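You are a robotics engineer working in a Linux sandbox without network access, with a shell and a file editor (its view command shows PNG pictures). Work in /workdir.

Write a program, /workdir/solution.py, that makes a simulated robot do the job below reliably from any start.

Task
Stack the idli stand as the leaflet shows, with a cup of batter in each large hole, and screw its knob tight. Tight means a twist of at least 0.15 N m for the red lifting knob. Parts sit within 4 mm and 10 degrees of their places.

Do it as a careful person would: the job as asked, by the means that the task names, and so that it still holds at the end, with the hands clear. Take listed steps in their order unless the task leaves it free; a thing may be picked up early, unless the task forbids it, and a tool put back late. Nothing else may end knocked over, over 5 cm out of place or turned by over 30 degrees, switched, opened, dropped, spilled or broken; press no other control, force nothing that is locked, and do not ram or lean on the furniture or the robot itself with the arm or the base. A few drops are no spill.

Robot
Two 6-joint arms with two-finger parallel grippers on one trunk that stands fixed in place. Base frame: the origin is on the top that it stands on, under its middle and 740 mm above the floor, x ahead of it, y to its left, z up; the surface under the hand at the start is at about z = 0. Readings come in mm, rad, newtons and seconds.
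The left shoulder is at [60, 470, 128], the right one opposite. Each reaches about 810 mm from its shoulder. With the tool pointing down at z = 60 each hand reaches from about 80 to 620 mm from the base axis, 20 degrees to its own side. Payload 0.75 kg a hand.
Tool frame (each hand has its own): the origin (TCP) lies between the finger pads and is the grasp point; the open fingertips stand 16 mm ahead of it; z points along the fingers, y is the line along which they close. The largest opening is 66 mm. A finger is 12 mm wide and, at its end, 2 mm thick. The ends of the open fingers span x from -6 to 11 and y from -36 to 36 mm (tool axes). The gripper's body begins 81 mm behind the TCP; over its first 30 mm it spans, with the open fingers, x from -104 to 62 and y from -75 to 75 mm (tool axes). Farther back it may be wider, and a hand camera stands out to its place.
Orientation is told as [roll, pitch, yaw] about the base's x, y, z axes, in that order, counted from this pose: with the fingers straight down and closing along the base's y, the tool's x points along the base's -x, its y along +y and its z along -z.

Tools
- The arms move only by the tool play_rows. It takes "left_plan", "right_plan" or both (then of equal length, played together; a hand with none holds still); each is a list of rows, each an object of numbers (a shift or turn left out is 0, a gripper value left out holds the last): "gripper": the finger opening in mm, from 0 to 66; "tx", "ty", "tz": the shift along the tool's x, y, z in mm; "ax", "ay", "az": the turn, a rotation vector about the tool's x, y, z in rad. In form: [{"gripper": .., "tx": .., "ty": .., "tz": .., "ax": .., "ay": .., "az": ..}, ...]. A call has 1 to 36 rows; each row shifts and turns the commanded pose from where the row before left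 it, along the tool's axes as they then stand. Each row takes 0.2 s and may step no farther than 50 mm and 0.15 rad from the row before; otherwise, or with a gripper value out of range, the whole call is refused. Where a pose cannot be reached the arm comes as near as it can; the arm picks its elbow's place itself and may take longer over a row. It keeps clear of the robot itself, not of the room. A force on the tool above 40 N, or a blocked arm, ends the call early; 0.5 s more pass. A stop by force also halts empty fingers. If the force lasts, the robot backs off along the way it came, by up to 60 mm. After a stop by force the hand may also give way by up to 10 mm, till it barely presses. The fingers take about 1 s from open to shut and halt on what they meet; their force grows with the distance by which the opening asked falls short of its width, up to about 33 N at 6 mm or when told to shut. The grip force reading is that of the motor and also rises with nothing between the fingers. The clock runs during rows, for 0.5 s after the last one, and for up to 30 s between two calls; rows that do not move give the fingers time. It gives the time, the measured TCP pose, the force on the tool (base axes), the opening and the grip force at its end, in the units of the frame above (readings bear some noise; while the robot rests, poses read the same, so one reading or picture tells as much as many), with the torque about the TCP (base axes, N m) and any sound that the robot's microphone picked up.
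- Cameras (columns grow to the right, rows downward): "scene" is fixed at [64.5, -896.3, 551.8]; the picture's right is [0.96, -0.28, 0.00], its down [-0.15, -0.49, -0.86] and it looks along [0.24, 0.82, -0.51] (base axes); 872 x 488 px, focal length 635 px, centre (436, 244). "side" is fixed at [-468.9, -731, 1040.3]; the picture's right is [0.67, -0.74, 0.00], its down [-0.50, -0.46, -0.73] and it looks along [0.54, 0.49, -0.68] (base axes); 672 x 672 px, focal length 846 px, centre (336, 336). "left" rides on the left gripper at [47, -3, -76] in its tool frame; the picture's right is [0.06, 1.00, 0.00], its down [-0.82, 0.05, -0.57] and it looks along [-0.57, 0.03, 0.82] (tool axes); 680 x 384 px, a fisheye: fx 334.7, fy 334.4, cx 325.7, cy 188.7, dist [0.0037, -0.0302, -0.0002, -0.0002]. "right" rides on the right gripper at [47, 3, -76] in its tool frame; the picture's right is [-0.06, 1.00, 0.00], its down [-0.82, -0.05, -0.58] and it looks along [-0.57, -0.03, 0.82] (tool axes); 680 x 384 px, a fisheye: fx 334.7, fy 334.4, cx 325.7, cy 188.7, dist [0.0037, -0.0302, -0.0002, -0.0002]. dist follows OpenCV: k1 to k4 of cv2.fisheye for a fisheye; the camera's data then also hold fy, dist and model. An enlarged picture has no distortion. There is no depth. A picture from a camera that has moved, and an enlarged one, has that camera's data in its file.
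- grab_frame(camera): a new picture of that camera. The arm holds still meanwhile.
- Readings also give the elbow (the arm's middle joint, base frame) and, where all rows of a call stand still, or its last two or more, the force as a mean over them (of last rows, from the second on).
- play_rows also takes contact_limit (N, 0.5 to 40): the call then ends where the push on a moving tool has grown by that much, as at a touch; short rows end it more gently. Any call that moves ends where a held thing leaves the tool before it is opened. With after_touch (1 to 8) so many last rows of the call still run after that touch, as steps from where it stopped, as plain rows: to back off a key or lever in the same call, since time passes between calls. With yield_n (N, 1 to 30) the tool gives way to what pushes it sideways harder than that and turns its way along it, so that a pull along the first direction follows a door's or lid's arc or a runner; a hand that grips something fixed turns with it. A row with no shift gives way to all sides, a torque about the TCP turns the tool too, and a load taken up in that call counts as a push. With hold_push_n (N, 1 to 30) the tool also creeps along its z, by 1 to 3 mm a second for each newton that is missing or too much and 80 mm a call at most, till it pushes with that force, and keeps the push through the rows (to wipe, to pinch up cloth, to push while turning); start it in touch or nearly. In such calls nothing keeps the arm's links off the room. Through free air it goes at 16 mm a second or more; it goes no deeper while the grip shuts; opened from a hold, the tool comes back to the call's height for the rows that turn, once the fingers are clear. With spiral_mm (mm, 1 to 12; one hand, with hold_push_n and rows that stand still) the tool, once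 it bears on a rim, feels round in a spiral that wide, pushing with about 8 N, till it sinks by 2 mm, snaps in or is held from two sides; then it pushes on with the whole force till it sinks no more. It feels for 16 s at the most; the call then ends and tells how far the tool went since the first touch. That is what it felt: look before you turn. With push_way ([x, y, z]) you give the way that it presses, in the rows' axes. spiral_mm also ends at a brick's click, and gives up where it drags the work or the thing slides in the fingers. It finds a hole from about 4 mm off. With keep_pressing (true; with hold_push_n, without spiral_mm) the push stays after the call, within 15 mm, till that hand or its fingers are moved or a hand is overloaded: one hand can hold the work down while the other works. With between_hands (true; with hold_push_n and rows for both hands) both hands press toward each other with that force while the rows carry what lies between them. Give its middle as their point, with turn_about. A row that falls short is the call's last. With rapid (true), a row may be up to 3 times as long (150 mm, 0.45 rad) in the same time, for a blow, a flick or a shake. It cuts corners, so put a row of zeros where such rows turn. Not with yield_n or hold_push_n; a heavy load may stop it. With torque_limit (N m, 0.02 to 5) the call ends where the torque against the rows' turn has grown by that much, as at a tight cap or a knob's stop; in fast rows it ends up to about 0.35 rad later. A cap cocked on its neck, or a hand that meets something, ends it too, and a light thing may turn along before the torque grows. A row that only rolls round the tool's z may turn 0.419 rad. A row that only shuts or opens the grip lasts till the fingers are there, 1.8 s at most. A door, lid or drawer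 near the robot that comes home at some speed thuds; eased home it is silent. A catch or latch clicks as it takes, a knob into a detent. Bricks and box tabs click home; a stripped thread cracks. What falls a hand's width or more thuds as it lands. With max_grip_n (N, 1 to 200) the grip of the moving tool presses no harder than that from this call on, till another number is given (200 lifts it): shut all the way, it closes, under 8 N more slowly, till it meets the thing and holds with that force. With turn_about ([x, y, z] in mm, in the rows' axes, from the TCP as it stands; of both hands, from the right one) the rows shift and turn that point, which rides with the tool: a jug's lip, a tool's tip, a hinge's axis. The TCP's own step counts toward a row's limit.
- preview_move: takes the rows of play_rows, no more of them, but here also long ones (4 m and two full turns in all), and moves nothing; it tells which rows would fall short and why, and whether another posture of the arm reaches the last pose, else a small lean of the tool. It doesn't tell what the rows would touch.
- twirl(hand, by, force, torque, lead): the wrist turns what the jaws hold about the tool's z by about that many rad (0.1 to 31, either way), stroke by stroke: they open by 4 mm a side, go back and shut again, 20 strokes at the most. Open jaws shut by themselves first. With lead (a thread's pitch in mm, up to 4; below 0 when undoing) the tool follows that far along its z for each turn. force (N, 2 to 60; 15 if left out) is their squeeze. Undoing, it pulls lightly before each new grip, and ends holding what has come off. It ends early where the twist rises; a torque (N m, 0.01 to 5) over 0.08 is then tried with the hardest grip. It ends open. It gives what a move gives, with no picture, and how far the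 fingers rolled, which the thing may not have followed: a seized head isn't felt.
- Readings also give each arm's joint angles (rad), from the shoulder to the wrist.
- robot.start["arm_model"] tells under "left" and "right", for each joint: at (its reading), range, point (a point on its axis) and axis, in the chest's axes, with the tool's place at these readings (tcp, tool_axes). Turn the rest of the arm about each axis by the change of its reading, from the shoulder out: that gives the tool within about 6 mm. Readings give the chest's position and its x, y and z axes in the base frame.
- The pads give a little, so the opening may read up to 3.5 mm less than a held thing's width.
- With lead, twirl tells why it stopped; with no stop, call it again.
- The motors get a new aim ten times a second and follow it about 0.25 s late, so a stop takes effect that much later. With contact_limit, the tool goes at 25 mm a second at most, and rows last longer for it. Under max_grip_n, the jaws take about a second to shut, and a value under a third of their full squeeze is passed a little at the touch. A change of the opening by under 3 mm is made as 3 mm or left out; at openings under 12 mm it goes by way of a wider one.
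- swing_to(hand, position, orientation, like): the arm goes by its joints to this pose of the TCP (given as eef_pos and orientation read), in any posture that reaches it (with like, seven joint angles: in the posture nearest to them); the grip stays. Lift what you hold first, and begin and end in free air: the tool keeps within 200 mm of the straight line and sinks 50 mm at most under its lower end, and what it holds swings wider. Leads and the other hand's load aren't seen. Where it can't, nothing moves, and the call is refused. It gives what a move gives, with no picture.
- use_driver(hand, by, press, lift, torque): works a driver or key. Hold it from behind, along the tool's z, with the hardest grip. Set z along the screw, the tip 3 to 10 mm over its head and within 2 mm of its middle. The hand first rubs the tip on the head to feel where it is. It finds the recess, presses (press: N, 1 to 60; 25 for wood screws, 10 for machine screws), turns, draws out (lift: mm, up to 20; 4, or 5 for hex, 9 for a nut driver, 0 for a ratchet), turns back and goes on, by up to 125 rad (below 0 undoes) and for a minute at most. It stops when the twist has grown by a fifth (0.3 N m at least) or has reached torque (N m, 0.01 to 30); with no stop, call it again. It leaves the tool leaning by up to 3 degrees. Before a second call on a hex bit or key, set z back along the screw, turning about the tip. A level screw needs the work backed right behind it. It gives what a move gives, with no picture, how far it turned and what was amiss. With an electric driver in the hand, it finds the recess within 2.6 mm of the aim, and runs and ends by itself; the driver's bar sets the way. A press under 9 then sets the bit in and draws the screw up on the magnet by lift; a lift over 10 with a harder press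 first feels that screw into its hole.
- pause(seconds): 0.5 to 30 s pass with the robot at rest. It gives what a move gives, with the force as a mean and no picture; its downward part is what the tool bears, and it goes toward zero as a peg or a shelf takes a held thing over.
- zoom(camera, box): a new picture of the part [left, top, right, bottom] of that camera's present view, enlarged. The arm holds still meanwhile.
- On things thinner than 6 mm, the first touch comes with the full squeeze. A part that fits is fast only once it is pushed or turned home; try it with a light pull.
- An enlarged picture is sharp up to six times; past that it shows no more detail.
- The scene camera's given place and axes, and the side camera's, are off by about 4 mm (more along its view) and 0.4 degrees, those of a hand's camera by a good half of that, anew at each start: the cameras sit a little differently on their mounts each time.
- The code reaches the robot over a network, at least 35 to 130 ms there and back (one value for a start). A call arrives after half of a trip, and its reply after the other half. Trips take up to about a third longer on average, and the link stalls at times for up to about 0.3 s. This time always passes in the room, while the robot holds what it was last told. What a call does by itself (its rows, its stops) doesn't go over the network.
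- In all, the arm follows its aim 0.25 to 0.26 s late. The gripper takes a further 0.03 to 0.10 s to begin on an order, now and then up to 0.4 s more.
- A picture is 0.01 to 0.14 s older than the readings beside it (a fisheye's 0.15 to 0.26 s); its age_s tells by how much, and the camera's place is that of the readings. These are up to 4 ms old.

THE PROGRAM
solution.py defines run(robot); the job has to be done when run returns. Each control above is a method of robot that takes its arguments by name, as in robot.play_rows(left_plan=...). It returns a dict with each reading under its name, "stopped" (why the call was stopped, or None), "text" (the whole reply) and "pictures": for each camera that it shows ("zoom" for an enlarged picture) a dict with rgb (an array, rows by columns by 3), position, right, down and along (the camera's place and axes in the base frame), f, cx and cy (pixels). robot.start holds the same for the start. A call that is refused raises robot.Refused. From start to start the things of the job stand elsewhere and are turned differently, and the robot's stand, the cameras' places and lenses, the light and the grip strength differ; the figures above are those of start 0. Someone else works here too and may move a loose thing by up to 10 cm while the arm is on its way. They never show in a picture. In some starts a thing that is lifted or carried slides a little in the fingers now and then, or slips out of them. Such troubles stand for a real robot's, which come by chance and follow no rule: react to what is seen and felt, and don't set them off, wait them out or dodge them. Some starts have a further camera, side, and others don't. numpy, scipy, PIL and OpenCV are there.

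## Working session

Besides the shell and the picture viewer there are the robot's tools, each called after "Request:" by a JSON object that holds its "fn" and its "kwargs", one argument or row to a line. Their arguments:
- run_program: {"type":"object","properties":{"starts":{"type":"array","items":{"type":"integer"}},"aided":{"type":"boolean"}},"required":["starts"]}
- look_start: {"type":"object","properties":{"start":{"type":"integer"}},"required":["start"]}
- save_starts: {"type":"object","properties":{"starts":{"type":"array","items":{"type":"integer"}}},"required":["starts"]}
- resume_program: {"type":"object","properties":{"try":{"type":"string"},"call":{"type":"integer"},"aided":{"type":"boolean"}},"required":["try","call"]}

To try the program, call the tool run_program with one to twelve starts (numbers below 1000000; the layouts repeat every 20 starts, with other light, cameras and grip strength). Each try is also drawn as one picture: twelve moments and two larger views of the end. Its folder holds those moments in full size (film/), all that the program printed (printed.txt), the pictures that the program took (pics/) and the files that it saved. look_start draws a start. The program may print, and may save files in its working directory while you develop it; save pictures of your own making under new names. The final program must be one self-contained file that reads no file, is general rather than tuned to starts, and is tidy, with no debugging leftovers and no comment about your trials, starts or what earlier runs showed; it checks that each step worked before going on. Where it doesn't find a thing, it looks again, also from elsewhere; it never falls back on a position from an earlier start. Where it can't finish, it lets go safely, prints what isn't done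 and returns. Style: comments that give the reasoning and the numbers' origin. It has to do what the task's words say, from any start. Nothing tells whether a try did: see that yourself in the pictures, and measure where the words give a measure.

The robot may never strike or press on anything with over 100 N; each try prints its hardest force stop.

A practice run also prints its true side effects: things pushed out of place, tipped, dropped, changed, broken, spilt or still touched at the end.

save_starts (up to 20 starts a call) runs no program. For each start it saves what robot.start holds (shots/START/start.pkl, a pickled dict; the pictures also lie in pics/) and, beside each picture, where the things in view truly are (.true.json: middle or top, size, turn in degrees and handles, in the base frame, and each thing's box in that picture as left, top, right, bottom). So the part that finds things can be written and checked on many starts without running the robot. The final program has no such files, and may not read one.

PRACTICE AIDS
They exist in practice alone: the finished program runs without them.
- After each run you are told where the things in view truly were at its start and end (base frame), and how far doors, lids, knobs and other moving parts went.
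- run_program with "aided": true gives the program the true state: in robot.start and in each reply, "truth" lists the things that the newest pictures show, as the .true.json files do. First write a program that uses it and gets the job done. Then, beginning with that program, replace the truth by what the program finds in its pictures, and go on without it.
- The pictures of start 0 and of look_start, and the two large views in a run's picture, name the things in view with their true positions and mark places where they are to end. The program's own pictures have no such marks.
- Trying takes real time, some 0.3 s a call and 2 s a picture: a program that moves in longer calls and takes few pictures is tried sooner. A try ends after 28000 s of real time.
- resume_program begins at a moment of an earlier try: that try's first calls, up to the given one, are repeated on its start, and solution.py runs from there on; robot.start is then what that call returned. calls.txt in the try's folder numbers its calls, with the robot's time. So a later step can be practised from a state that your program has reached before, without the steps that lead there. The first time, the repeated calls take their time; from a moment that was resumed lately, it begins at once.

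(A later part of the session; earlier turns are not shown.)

View /workdir/pics/scenes0.png

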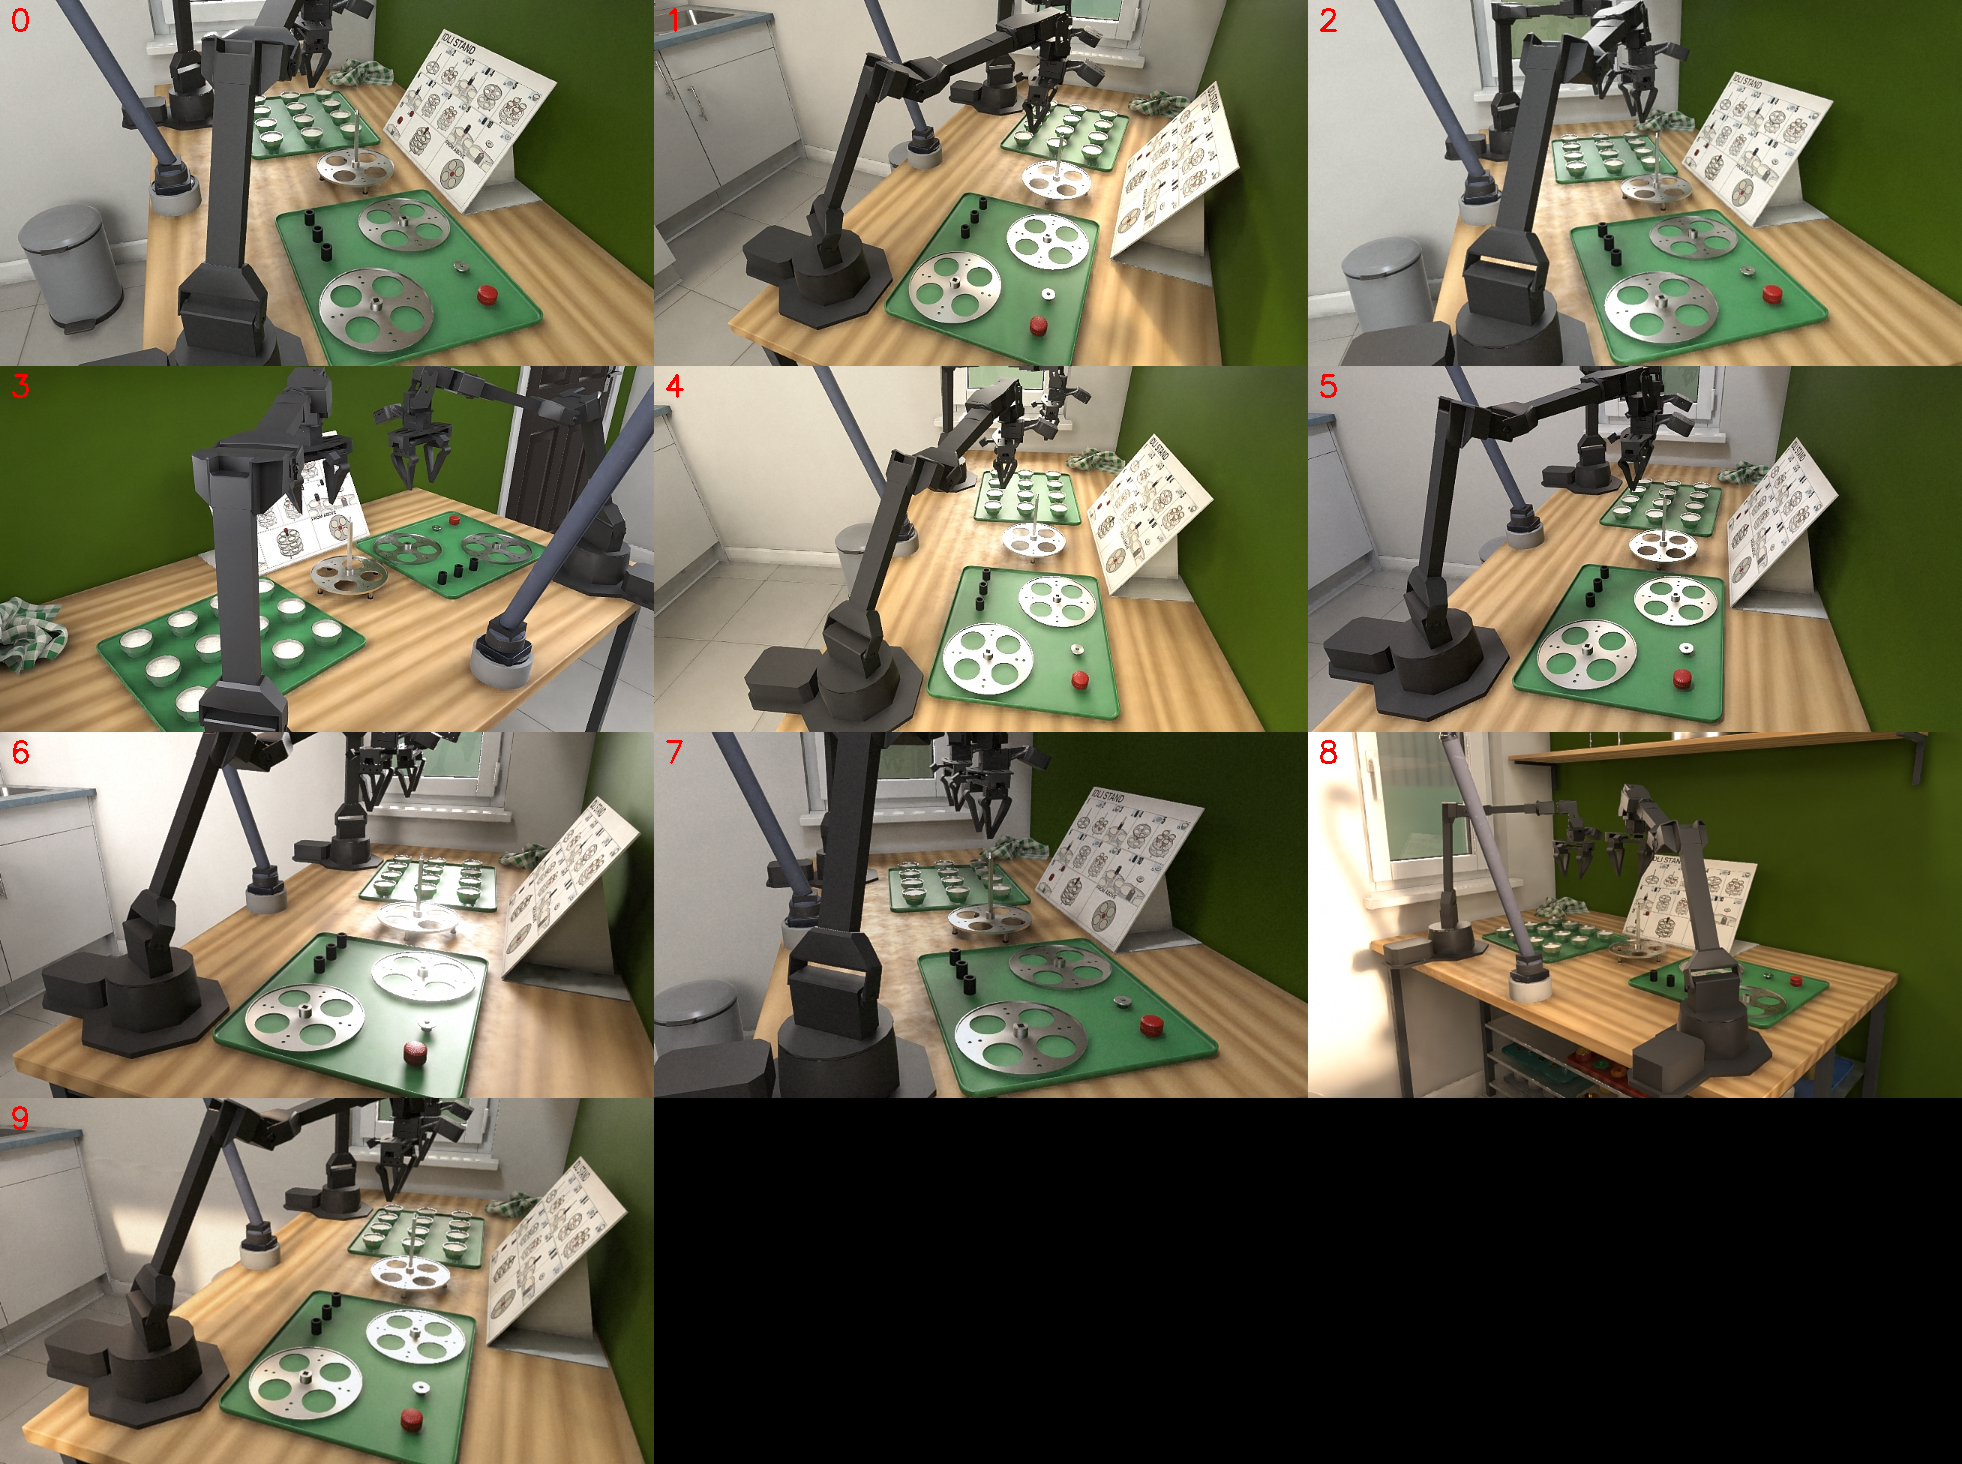

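View /workdir/pics/scenes1.png

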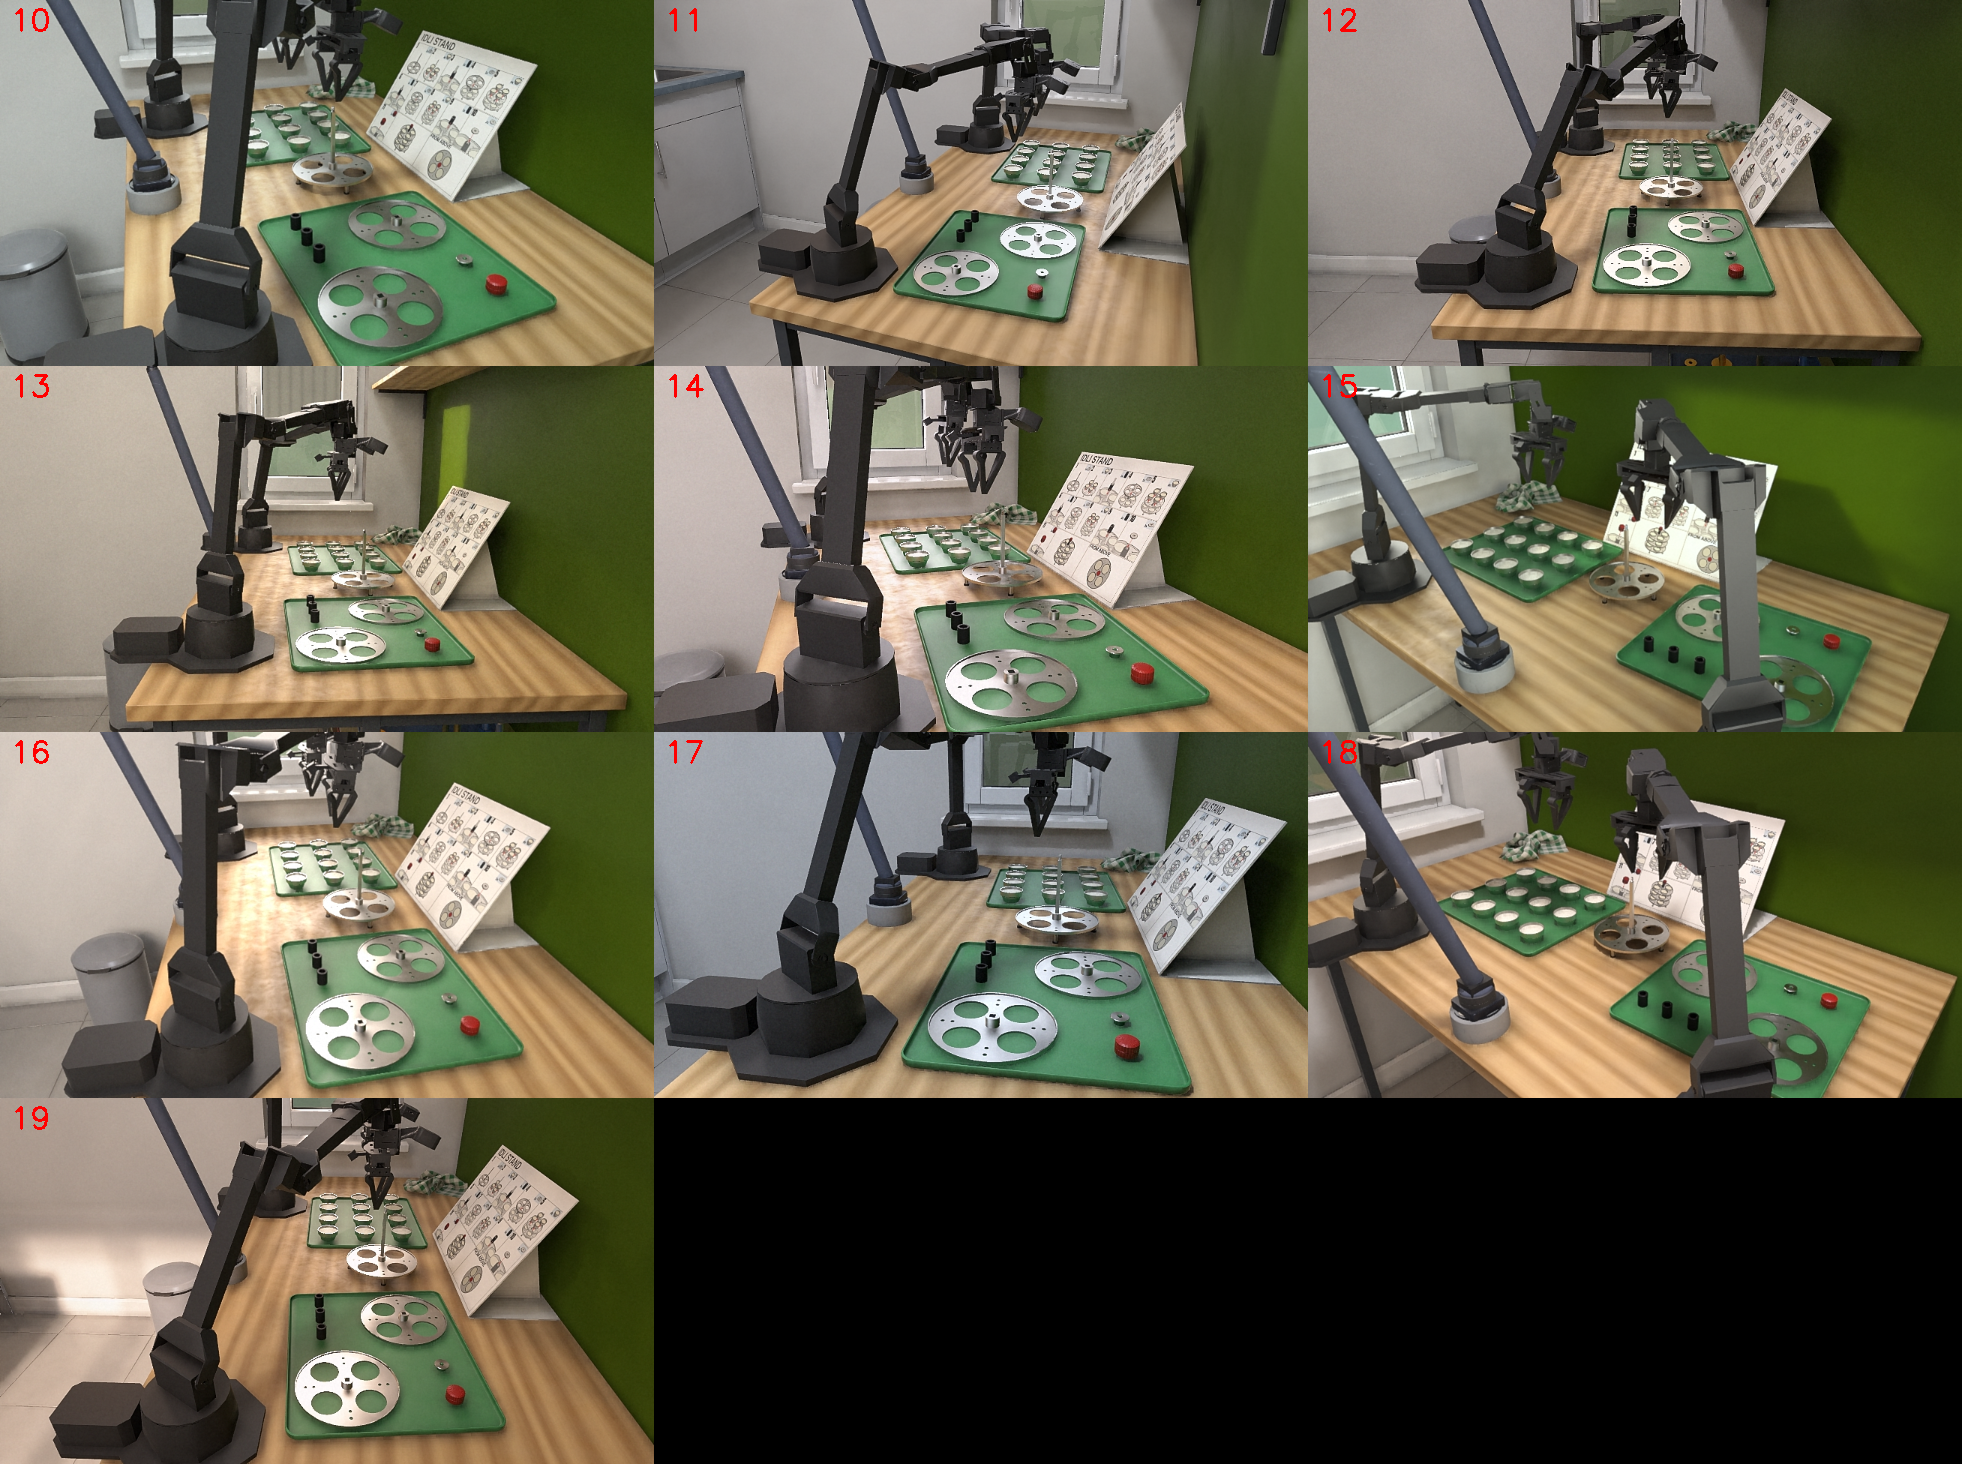

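```bash
cd /workdir; ls
```

```text
pics
shots
start0
summ.py
```

```bash
cd /workdir; cat > solution.py <<'E'
import numpy as np, cv2
from scipy.spatial.transform import Rotation as Rot
R0=np.diag([-1.,1,-1])
def pose(r,h):
    return np.array(r[h+'_eef_pos'],float), Rot.from_euler('xyz',r[h+'_orientation']).as_matrix()@R0
def rows(p0,Ra,p1,Rb):
    rv=Rot.from_matrix(Ra.T@Rb).as_rotvec()
    n=int(max(1,np.ceil(np.linalg.norm(p1-p0)/30),np.ceil(np.linalg.norm(rv)/0.12)))
    out=[];R=Ra
    for i in range(n):
        d=R.T@(p1-p0)/n
        out.append(dict(tx=d[0],ty=d[1],tz=d[2],ax=rv[0]/n,ay=rv[1]/n,az=rv[2]/n))
        R=R@Rot.from_rotvec(rv/n).as_matrix()
    return [{k:float(v) for k,v in o.items()} for o in out]
def run(robot):
    r=robot.start
    def go(h,p,e):
        nonlocal r
        p0,Ra=pose(r,h)
        r=robot.play_rows(**{h+'_plan':rows(p0,Ra,np.array(p,float),Rot.from_euler('xyz',e).as_matrix()@R0)})
        print(h,p,e,'\n',r['text'],list(r['pictures']))
    go('left',[300,300,300],[0,0,0])
    go('right',[380,0,300],[0,-0.25,0])
    r=robot.grab_frame(camera='right')
    print(r['text'])
    for b in ([150,150,500,384],[200,150,340,270],[320,150,460,270],[200,260,340,384],[320,260,460,384]):
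        z=robot.zoom(camera='right',box=b)
        print({k:(v if k!='rgb' else v.shape) for k,v in z['pictures']['zoom'].items()})
    go('right',[250,-400,300],[0,0,0])
    for b in ([340,90,580,340],[370,100,480,200],[460,130,580,240],[340,180,460,290],[430,220,540,340],[300,260,400,370],[470,430,580,540],[520,380,620,450],[350,390,440,470],[190,270,290,340]):
        z=robot.zoom(camera='side',box=b)
        print({k:(v if k!='rgb' else v.shape) for k,v in z['pictures']['zoom'].items()})
    for b in ([420,130,530,270],[590,335,680,415],[470,380,530,430],[395,270,455,355],[340,165,440,205]):
        z=robot.zoom(camera='scene',box=b)
E
```

```text
(no output)
```

Request:
{"fn": "run_program", "kwargs": {
  "starts": [0],
  "aided": true
}}

```text
start 0: the program crashed; ended at 3 s after 8 calls; force stops 0; side effects: none; picture: runs/002_start0/film.png
truly, at the start (base frame, mm): idli stand base middle [398.0, 4.0, 82.0], turned -93.0 degrees; idli cup middle [244.0, 471.0, 19.0], turned -91.0 degrees; idli cup middle [243.0, 379.0, 19.0], turned -91.0 degrees; idli cup middle [241.0, 287.0, 19.0], turned -91.0 degrees; idli cup middle [240.0, 195.0, 19.0], turned -91.0 degrees; black spacer middle [248.0, -154.0, 18.0], turned -89.0 degrees; holed idli plate middle [422.0, -210.0, 13.0], turned -89.0 degrees; idli cup middle [349.0, 469.0, 19.0], turned -91.0 degrees; idli cup middle [348.0, 378.0, 19.0], turned -91.0 degrees; idli cup middle [346.0, 286.0, 19.0], turned -91.0 degrees; idli cup middle [345.0, 194.0, 19.0], turned -91.0 degrees; black spacer middle [249.0, -209.0, 18.0], turned -89.0 degrees; holed idli plate middle [290.0, -400.0, 13.0], turned -89.0 degrees; idli cup middle [454.0, 468.0, 19.0], turned -91.0 degrees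; idli cup middle [453.0, 376.0, 19.0], turned -91.0 degrees; idli cup middle [451.0, 284.0, 19.0], turned -91.0 degrees
truly, at the end (base frame, mm): idli stand base middle [398.0, 4.0, 82.0], turned -93.0 degrees; idli cup middle [244.0, 471.0, 19.0], turned -91.0 degrees; idli cup middle [243.0, 379.0, 19.0], turned -91.0 degrees; idli cup middle [241.0, 287.0, 19.0], turned -91.0 degrees; idli cup middle [240.0, 195.0, 19.0], turned -91.0 degrees; black spacer middle [248.0, -154.0, 18.0], turned -89.0 degrees; holed idli plate middle [422.0, -210.0, 13.0], turned -89.0 degrees; idli cup middle [349.0, 469.0, 19.0], turned -91.0 degrees; idli cup middle [348.0, 378.0, 19.0], turned -91.0 degrees; idli cup middle [346.0, 286.0, 19.0], turned -91.0 degrees; idli cup middle [345.0, 194.0, 19.0], turned -91.0 degrees; black spacer middle [249.0, -209.0, 18.0], turned -89.0 degrees; holed idli plate middle [290.0, -400.0, 13.0], turned -89.0 degrees; idli cup middle [454.0, 468.0, 19.0], turned -91.0 degrees; idli cup middle [453.0, 376.0, 19.0], turned -91.0 degrees; idli cup middle [451.0, 284.0, 19.0], turned -91.0 degrees
right_eef_pos: [309.8, -42.2, 285.7]
right_orientation: [-0.007, -0.08, 0.003]
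right_contact_force: [-3.8, -6.1, -2.1]
right_moment: [0.06, 0.01, -0.04]
right_finger_gap: 66.0
right_grasp_force: 0.0
right_joint angles: [1.072, 0.698, 0.0, 0.29, -0.086, 2.121, 1.023]
right_elbow: [174.1, -260.9, 319.9]
right hand out of reach, approached as far as the arm can: row 2 (row 2: the arm is stretched; short by 6.0 mm and 0.017 rad)
right joints allow a turn about the tool's z of: [1.92, -4.014]
chest position: [-0.1, 0.1, 128.1]
chest axes: [[1.0, 0.0, 0.0], [0.0, 1.0, 0.0], [0.0, 0.0, 1.0]] []
taken
{'position': array([256.7, -40.4, 360.5]), 'right': array([0.0568, 0.9983, 0.0113]), 'down': array([ 0.7636, -0.0507,  0.6436]), 'along': array([ 0.6432, -0.028 , -0.7652]), 'f': 503.6, 'cx': 341.6, 'cy': 182.1, 'age_s': 0.212, 'rgb': (680, 680, 3)}
{'position': array([256.7, -40.3, 360.1]), 'right': array([0.0568, 0.9983, 0.01  ]), 'down': array([ 0.7641, -0.0499,  0.6432]), 'along': array([ 0.6427, -0.029 , -0.7656]), 'f': 1522.0, 'cx': 613.2, 'cy': 234.1, 'age_s': 0.21, 'rgb': (680, 680, 3)}
{'position': array([257. , -40.2, 359.8]), 'right': array([0.057 , 0.9983, 0.0086]), 'down': array([ 0.7645, -0.0492,  0.6427]), 'along': array([ 0.6421, -0.03  , -0.7661]), 'f': 1507.0, 'cx': 26.1, 'cy': 234.5, 'age_s': 0.184, 'rgb': (680, 680, 3)}
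{'position': array([257. , -40.2, 359.7]), 'right': array([0.057 , 0.9983, 0.0085]), 'down': array([ 0.7645, -0.0492,  0.6427]), 'along': array([ 0.642 , -0.0302, -0.7661]), 'f': 1352.9, 'cx': 614.0, 'cy': -284.3, 'age_s': 0.184, 'rgb': (680, 680, 3)}
{'position': array([257. , -40.2, 359.7]), 'right': array([0.0571, 0.9983, 0.0084]), 'down': array([ 0.7646, -0.0491,  0.6427]), 'along': array([ 0.642 , -0.0302, -0.7661]), 'f': 1336.3, 'cx': 25.5, 'cy': -281.1, 'age_s': 0.204, 'rgb': (680, 680, 3)}
Traceback (most recent call last):
  File "solution.py", line 29, in run
    go('right',[250,-400,300],[0,0,0])
    ~~^^^^^^^^^^^^^^^^^^^^^^^^^^^^^^^^
  File "solution.py", line 19, in go
    p0,Ra=pose(r,h)
          ~~~~^^^^^
  File "solution.py", line 5, in pose
    return np.array(r[h+'_eef_pos'],float), Rot.from_euler('xyz',r[h+'_orientation']).as_matrix()@R0
                    ~^^^^^^^^^^^^^^
KeyError: 'right_eef_pos'
```

```bash
cd /workdir; ls runs/002_start0 runs/002_start0/*; cat runs/002_start0/calls.txt; head -30 runs/002_start0/printed.txt
```

```text
runs/002_start0/calls.txt
runs/002_start0/film.png
runs/002_start0/printed.txt
runs/002_start0/solution.py

runs/002_start0:
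calls.txt
film
film.png
pics
printed.txt
solution.py

runs/002_start0/film:
00_0s.png
01_0s.png
02_0s.png
03_0s.png
04_0s.png
05_0s.png
06_3s.png
07_3s.png
08_3s.png
09_3s.png
10_3s.png
11_3s.png

runs/002_start0/pics:
000_left.json
000_left.png
000_right.json
000_right.png
000_scene.json
000_scene.png
000_side.json
000_side.png
003_right.json
003_right.png
004_zoom.json
004_zoom.png
005_zoom.json
005_zoom.png
006_zoom.json
006_zoom.png
007_zoom.json
007_zoom.png
008_zoom.json
008_zoom.png
1 1.6 s play_rows
2 2.6 s play_rows
3 2.7 s grab_frame
4 2.8 s zoom
5 3.0 s zoom
6 3.1 s zoom
7 3.2 s zoom
8 3.3 s zoom
left [300, 300, 300] [0, 0, 0] 
 clock: 1.6
left_eef_pos: [302.1, 297.8, 297.9]
left_orientation: [-0.005, 0.002, 0.004]
left_contact_force: [4.4, -3.4, 3.7]
left_moment: [0.03, -0.01, 0.08]
left_finger_gap: 66.0
left_grasp_force: 0.1
left_joint angles: [0.614, -0.183, 0.0, 1.541, 0.005, 1.784, 0.618]
left_elbow: [63.0, 468.0, 433.9]
right_eef_pos: [280.2, -64.5, 272.2]
right_orientation: [-0.018, 0.01, 0.009]
right_contact_force: [0.9, 1.6, -0.3]
right_moment: [-0.01, 0.03, 0.01]
right_finger_gap: 66.0
right_grasp_force: 0.0
right_joint angles: [1.073, 0.442, 0.0, 0.796, 0.0, 1.925, 1.063]
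right_elbow: [147.0, -310.1, 374.0]
left joints allow a turn about the tool's z of: [3.665, -2.443]
chest position: [-0.1, 0.1, 128.1]
chest axes: [[1.0, 0.0, 0.0], [0.0, 1.0, 0.0], [0.0, 0.0, 1.0]] []
right [380, 0, 300] [0, -0.25, 0] 
 clock: 2.6
left_eef_pos: [301.7, 298.2, 297.9]
left_orientation: [-0.005, 0.002, 0.0]
left_contact_force: [3.5, -4.0, 3.1]
left_moment: [0.03, -0.05, 0.07]
left_finger_gap: 66.0
left_grasp_force: 0.1
left_joint angles: [0.614, -0.185, 0.0, 1.543, 0.005, 1.784, 0.614]
```

View /workdir/runs/002_start0/film.png

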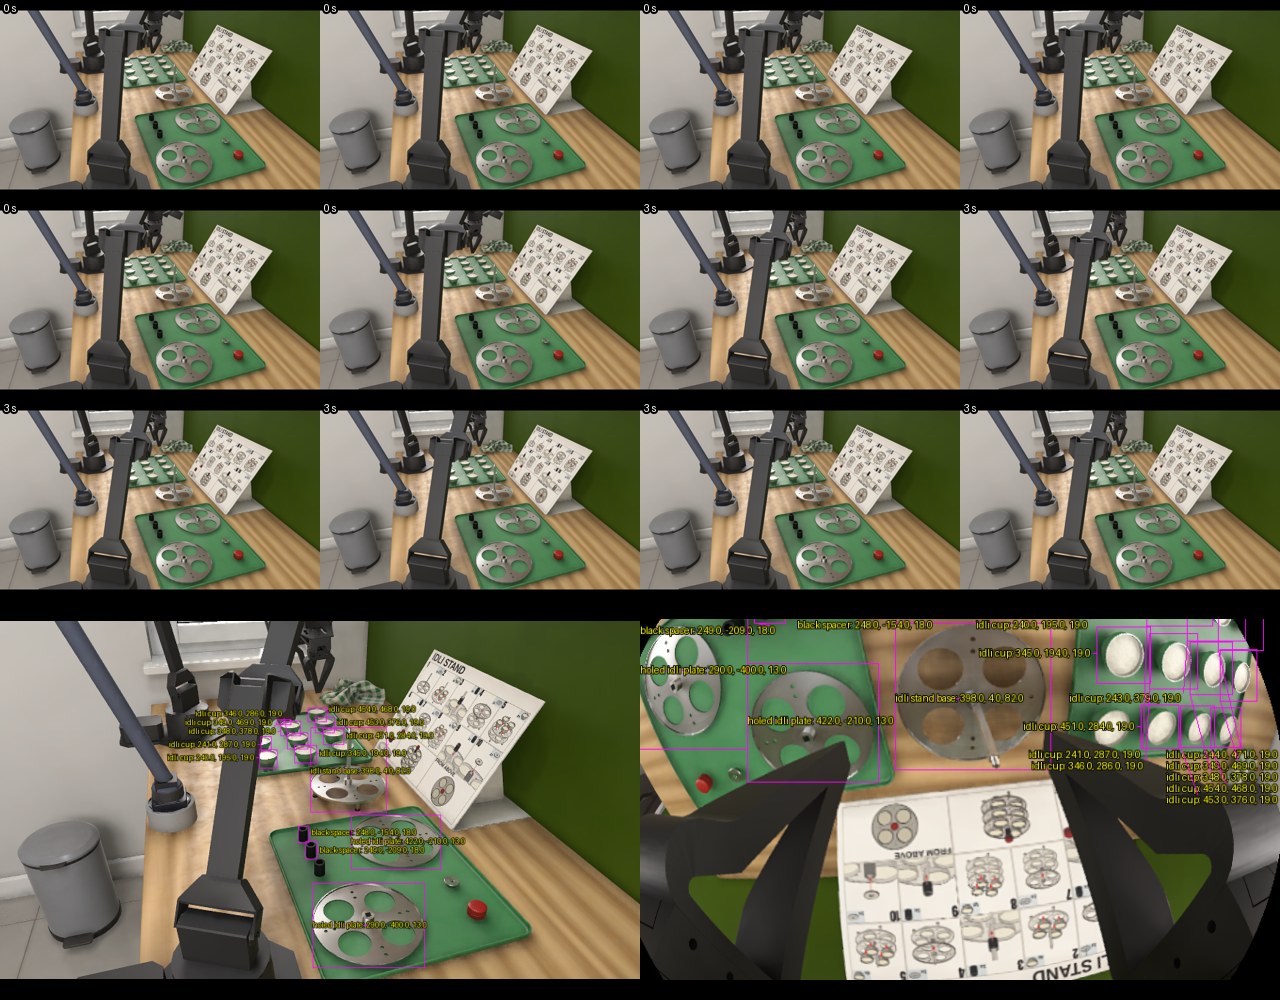

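```bash
cd /workdir; python3 - <<'E'
s=open('solution.py').read()
i=s.index("    go('left',[300")
s=s[:i]+'''    go('left',[250,350,300],[0,0,0])
    go('right',[250,-400,300],[0,0,0])
    robot.grab_frame(camera='side')
    for b in ([340,90,580,340],[360,100,480,220],[460,130,580,250],[340,180,460,300],[430,220,550,340],[295,250,410,365],[470,430,580,540],[520,370,620,470],[340,380,450,490],[190,260,300,370]):
        z=robot.zoom(camera='side',box=b)
    for b in ([420,130,560,270],[570,320,690,440],[450,360,560,470],[370,260,480,370],[340,130,450,240]):
        z=robot.zoom(camera='scene',box=b)
'''
open('solution.py','w').write(s)
E
```

```text
(no output)
```

Request:
{"fn": "run_program", "kwargs": {
  "starts": [0]
}}

```text
start 0: the program ran to its end; ended at 7 s after 18 calls; force stops 0; side effects: none; picture: runs/003_start0/film.png
truly, at the start (base frame, mm): idli stand base middle [398.0, 4.0, 82.0], turned -93.0 degrees; idli cup middle [244.0, 471.0, 19.0], turned -91.0 degrees; idli cup middle [243.0, 379.0, 19.0], turned -91.0 degrees; idli cup middle [241.0, 287.0, 19.0], turned -91.0 degrees; idli cup middle [240.0, 195.0, 19.0], turned -91.0 degrees; black spacer middle [248.0, -154.0, 18.0], turned -89.0 degrees; holed idli plate middle [422.0, -210.0, 13.0], turned -89.0 degrees; idli cup middle [349.0, 469.0, 19.0], turned -91.0 degrees; idli cup middle [348.0, 378.0, 19.0], turned -91.0 degrees; idli cup middle [346.0, 286.0, 19.0], turned -91.0 degrees; idli cup middle [345.0, 194.0, 19.0], turned -91.0 degrees; black spacer middle [249.0, -209.0, 18.0], turned -89.0 degrees; holed idli plate middle [290.0, -400.0, 13.0], turned -89.0 degrees; idli cup middle [454.0, 468.0, 19.0], turned -91.0 degrees; idli cup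 middle [453.0, 376.0, 19.0], turned -91.0 degrees; idli cup middle [451.0, 284.0, 19.0], turned -91.0 degrees
truly, at the end (base frame, mm): idli stand base middle [398.0, 4.0, 82.0], turned -93.0 degrees; idli cup middle [244.0, 471.0, 19.0], turned -91.0 degrees; idli cup middle [243.0, 379.0, 19.0], turned -91.0 degrees; idli cup middle [241.0, 287.0, 19.0], turned -91.0 degrees; idli cup middle [240.0, 195.0, 19.0], turned -91.0 degrees; black spacer middle [248.0, -154.0, 18.0], turned -89.0 degrees; holed idli plate middle [422.0, -210.0, 13.0], turned -89.0 degrees; idli cup middle [349.0, 469.0, 19.0], turned -91.0 degrees; idli cup middle [348.0, 378.0, 19.0], turned -91.0 degrees; idli cup middle [346.0, 286.0, 19.0], turned -91.0 degrees; idli cup middle [345.0, 194.0, 19.0], turned -91.0 degrees; black spacer middle [249.0, -209.0, 18.0], turned -89.0 degrees; holed idli plate middle [290.0, -400.0, 13.0], turned -89.0 degrees; idli cup middle [454.0, 468.0, 19.0], turned -91.0 degrees; idli cup middle [453.0, 376.0, 19.0], turned -91.0 degrees; idli cup middle [451.0, 284.0, 19.0], turned -91.0 degrees
left [250, 350, 300] [0, 0, 0] 
 clock: 2.0
left_eef_pos: [250.2, 349.2, 301.0]
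left_orientation: [-0.009, -0.004, -0.002]
left_contact_force: [3.2, -2.6, 3.7]
left_moment: [0.03, -0.02, 0.08]
left_finger_gap: 66.0
left_grasp_force: 0.1
left_joint angles: [0.56, -0.415, 0.0, 1.737, 0.005, 1.813, 0.559]
left_elbow: [4.0, 505.0, 426.9]
right_eef_pos: [280.2, -64.5, 272.2]
right_orientation: [-0.018, 0.01, 0.009]
right_contact_force: [1.0, 1.6, -0.3]
right_moment: [-0.01, 0.02, 0.01]
right_finger_gap: 66.0
right_grasp_force: 0.0
right_joint angles: [1.073, 0.442, 0.0, 0.796, 0.0, 1.925, 1.063]
right_elbow: [147.0, -310.1, 374.0]
left joints allow a turn about the tool's z of: [3.491, -2.443]
chest position: [-0.1, 0.1, 128.1]
chest axes: [[1.0, 0.0, 0.0], [0.0, 1.0, 0.0], [0.0, 0.0, 1.0]] []
right [250, -400, 300] [0, 0, 0] 
 clock: 5.0
left_eef_pos: [249.7, 349.8, 300.5]
left_orientation: [-0.009, -0.002, -0.002]
left_contact_force: [2.5, -2.8, 2.6]
left_moment: [0.01, -0.06, 0.04]
left_finger_gap: 66.0
left_grasp_force: 0.1
left_joint angles: [0.559, -0.417, 0.0, 1.74, 0.007, 1.815, 0.557]
left_elbow: [3.1, 505.9, 426.1]
right_eef_pos: [249.2, -399.8, 299.3]
right_orientation: [0.01, 0.0, -0.002]
right_contact_force: [2.5, 1.8, 3.1]
right_moment: [-0.02, -0.05, -0.06]
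right_finger_gap: 66.0
right_grasp_force: 0.1
right_joint angles: [0.346, -0.489, 0.0, 1.796, 0.01, 1.831, 0.349]
right_elbow: [-23.1, -500.2, 421.1]
right joints allow a turn about the tool's z of: [2.618, -3.316]
chest position: [-0.1, 0.1, 128.1]
chest axes: [[1.0, 0.0, 0.0], [0.0, 1.0, 0.0], [0.0, 0.0, 1.0]] []
```

```bash
cd /workdir; ls runs/003_start0/pics; cat > mont.py <<'E'
import sys,cv2,numpy as np
out,cols,w=sys.argv[1],int(sys.argv[2]),int(sys.argv[3])
ims=[]
for f in sys.argv[4:]:
    im=cv2.imread(f)
    h=int(im.shape[0]*w/im.shape[1]); im=cv2.resize(im,(w,h),interpolation=cv2.INTER_AREA if w<im.shape[1] else cv2.INTER_CUBIC)
    cv2.putText(im,f.split('/')[-1][:-4],(4,16),0,0.5,(0,255,255),1)
    ims.append(im)
rows=[]
for i in range(0,len(ims),cols):
    r=ims[i:i+cols]; H=max(x.shape[0] for x in r)
    r=[np.pad(x,((0,H-x.shape[0]),(0,0),(0,0))) for x in r]+[np.zeros((H,w,3),np.uint8)]*(cols-len(r))
    rows.append(np.hstack(r))
cv2.imwrite(out,np.vstack(rows))
E
P=runs/003_start0/pics; python3 mont.py pics/m.png 2 672 $P/005_zoom.png $P/006_zoom.png $P/007_zoom.png $P/008_zoom.png; python3 mont.py pics/m2.png 3 520 $P/009_zoom.png $P/011_zoom.png $P/014_zoom.png $P/015_zoom.png $P/016_zoom.png $P/017_zoom.png $P/018_zoom.png $P/013_zoom.png $P/003_side.png
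```

```text
000_left.json
000_left.png
000_right.json
000_right.png
000_scene.json
000_scene.png
000_side.json
000_side.png
004_side.json
004_side.png
005_zoom.json
005_zoom.png
006_zoom.json
006_zoom.png
007_zoom.json
007_zoom.png
008_zoom.json
008_zoom.png
009_zoom.json
009_zoom.png
010_zoom.json
010_zoom.png
011_zoom.json
011_zoom.png
012_zoom.json
012_zoom.png
013_zoom.json
013_zoom.png
014_zoom.json
014_zoom.png
015_zoom.json
015_zoom.png
016_zoom.json
016_zoom.png
017_zoom.json
017_zoom.png
018_zoom.json
018_zoom.png
019_zoom.json
019_zoom.png[ WARN:0@0.123] global loadsave.cpp:275 findDecoder imread_('runs/003_start0/pics/003_side.png'): can't open/read file: check file path/integrity
Traceback (most recent call last):
  File "/workdir/mont.py", line 6, in <module>
    h=int(im.shape[0]*w/im.shape[1]); im=cv2.resize(im,(w,h),interpolation=cv2.INTER_AREA if w<im.shape[1] else cv2.INTER_CUBIC)
          ^^^^^^^^
AttributeError: 'NoneType' object has no attribute 'shape'
```

View /workdir/pics/m.png

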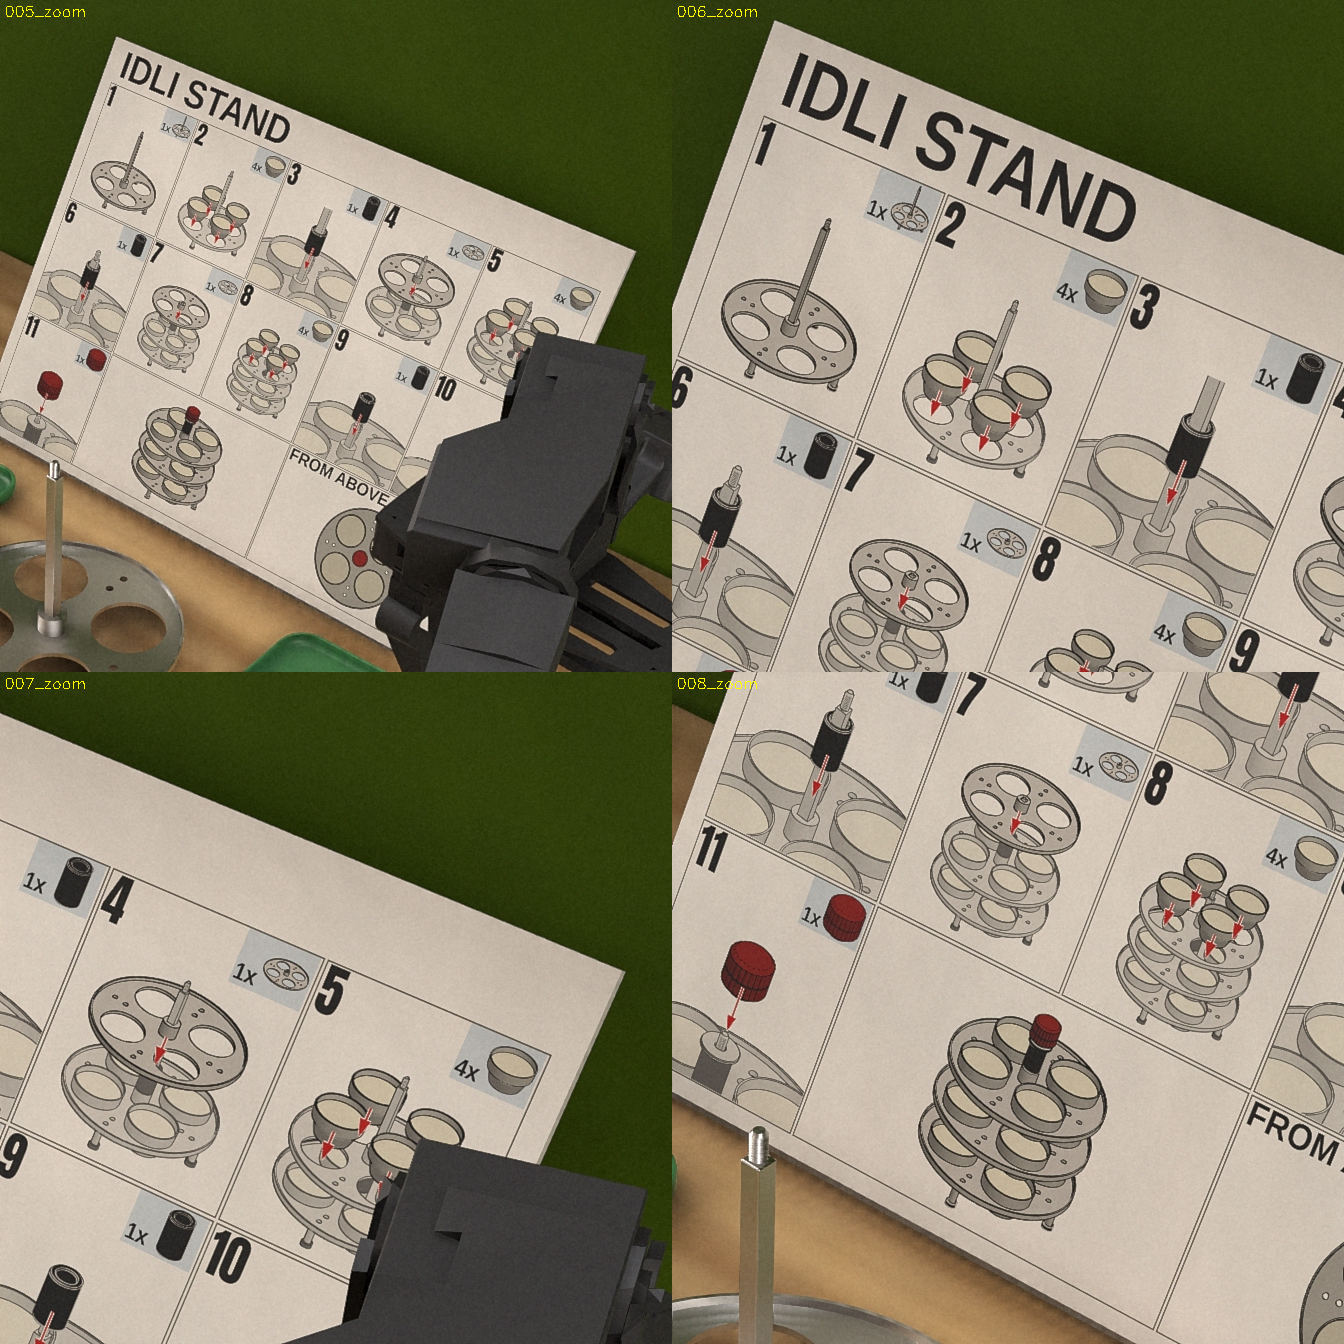

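View /workdir/pics/m2.png

```text
The path /workdir/pics/m2.png does not exist. Please provide a valid path.
```

```bash
cd /workdir; P=runs/003_start0/pics; python3 mont.py pics/m2.png 3 560 $P/010_zoom.png $P/014_zoom.png $P/015_zoom.png $P/016_zoom.png $P/017_zoom.png $P/018_zoom.png $P/019_zoom.png $P/013_zoom.png $P/004_side.png; python3 mont.py pics/m3.png 2 800 runs/002_start0/pics/00[4-7]_zoom.png
```

```text
(no output)
```

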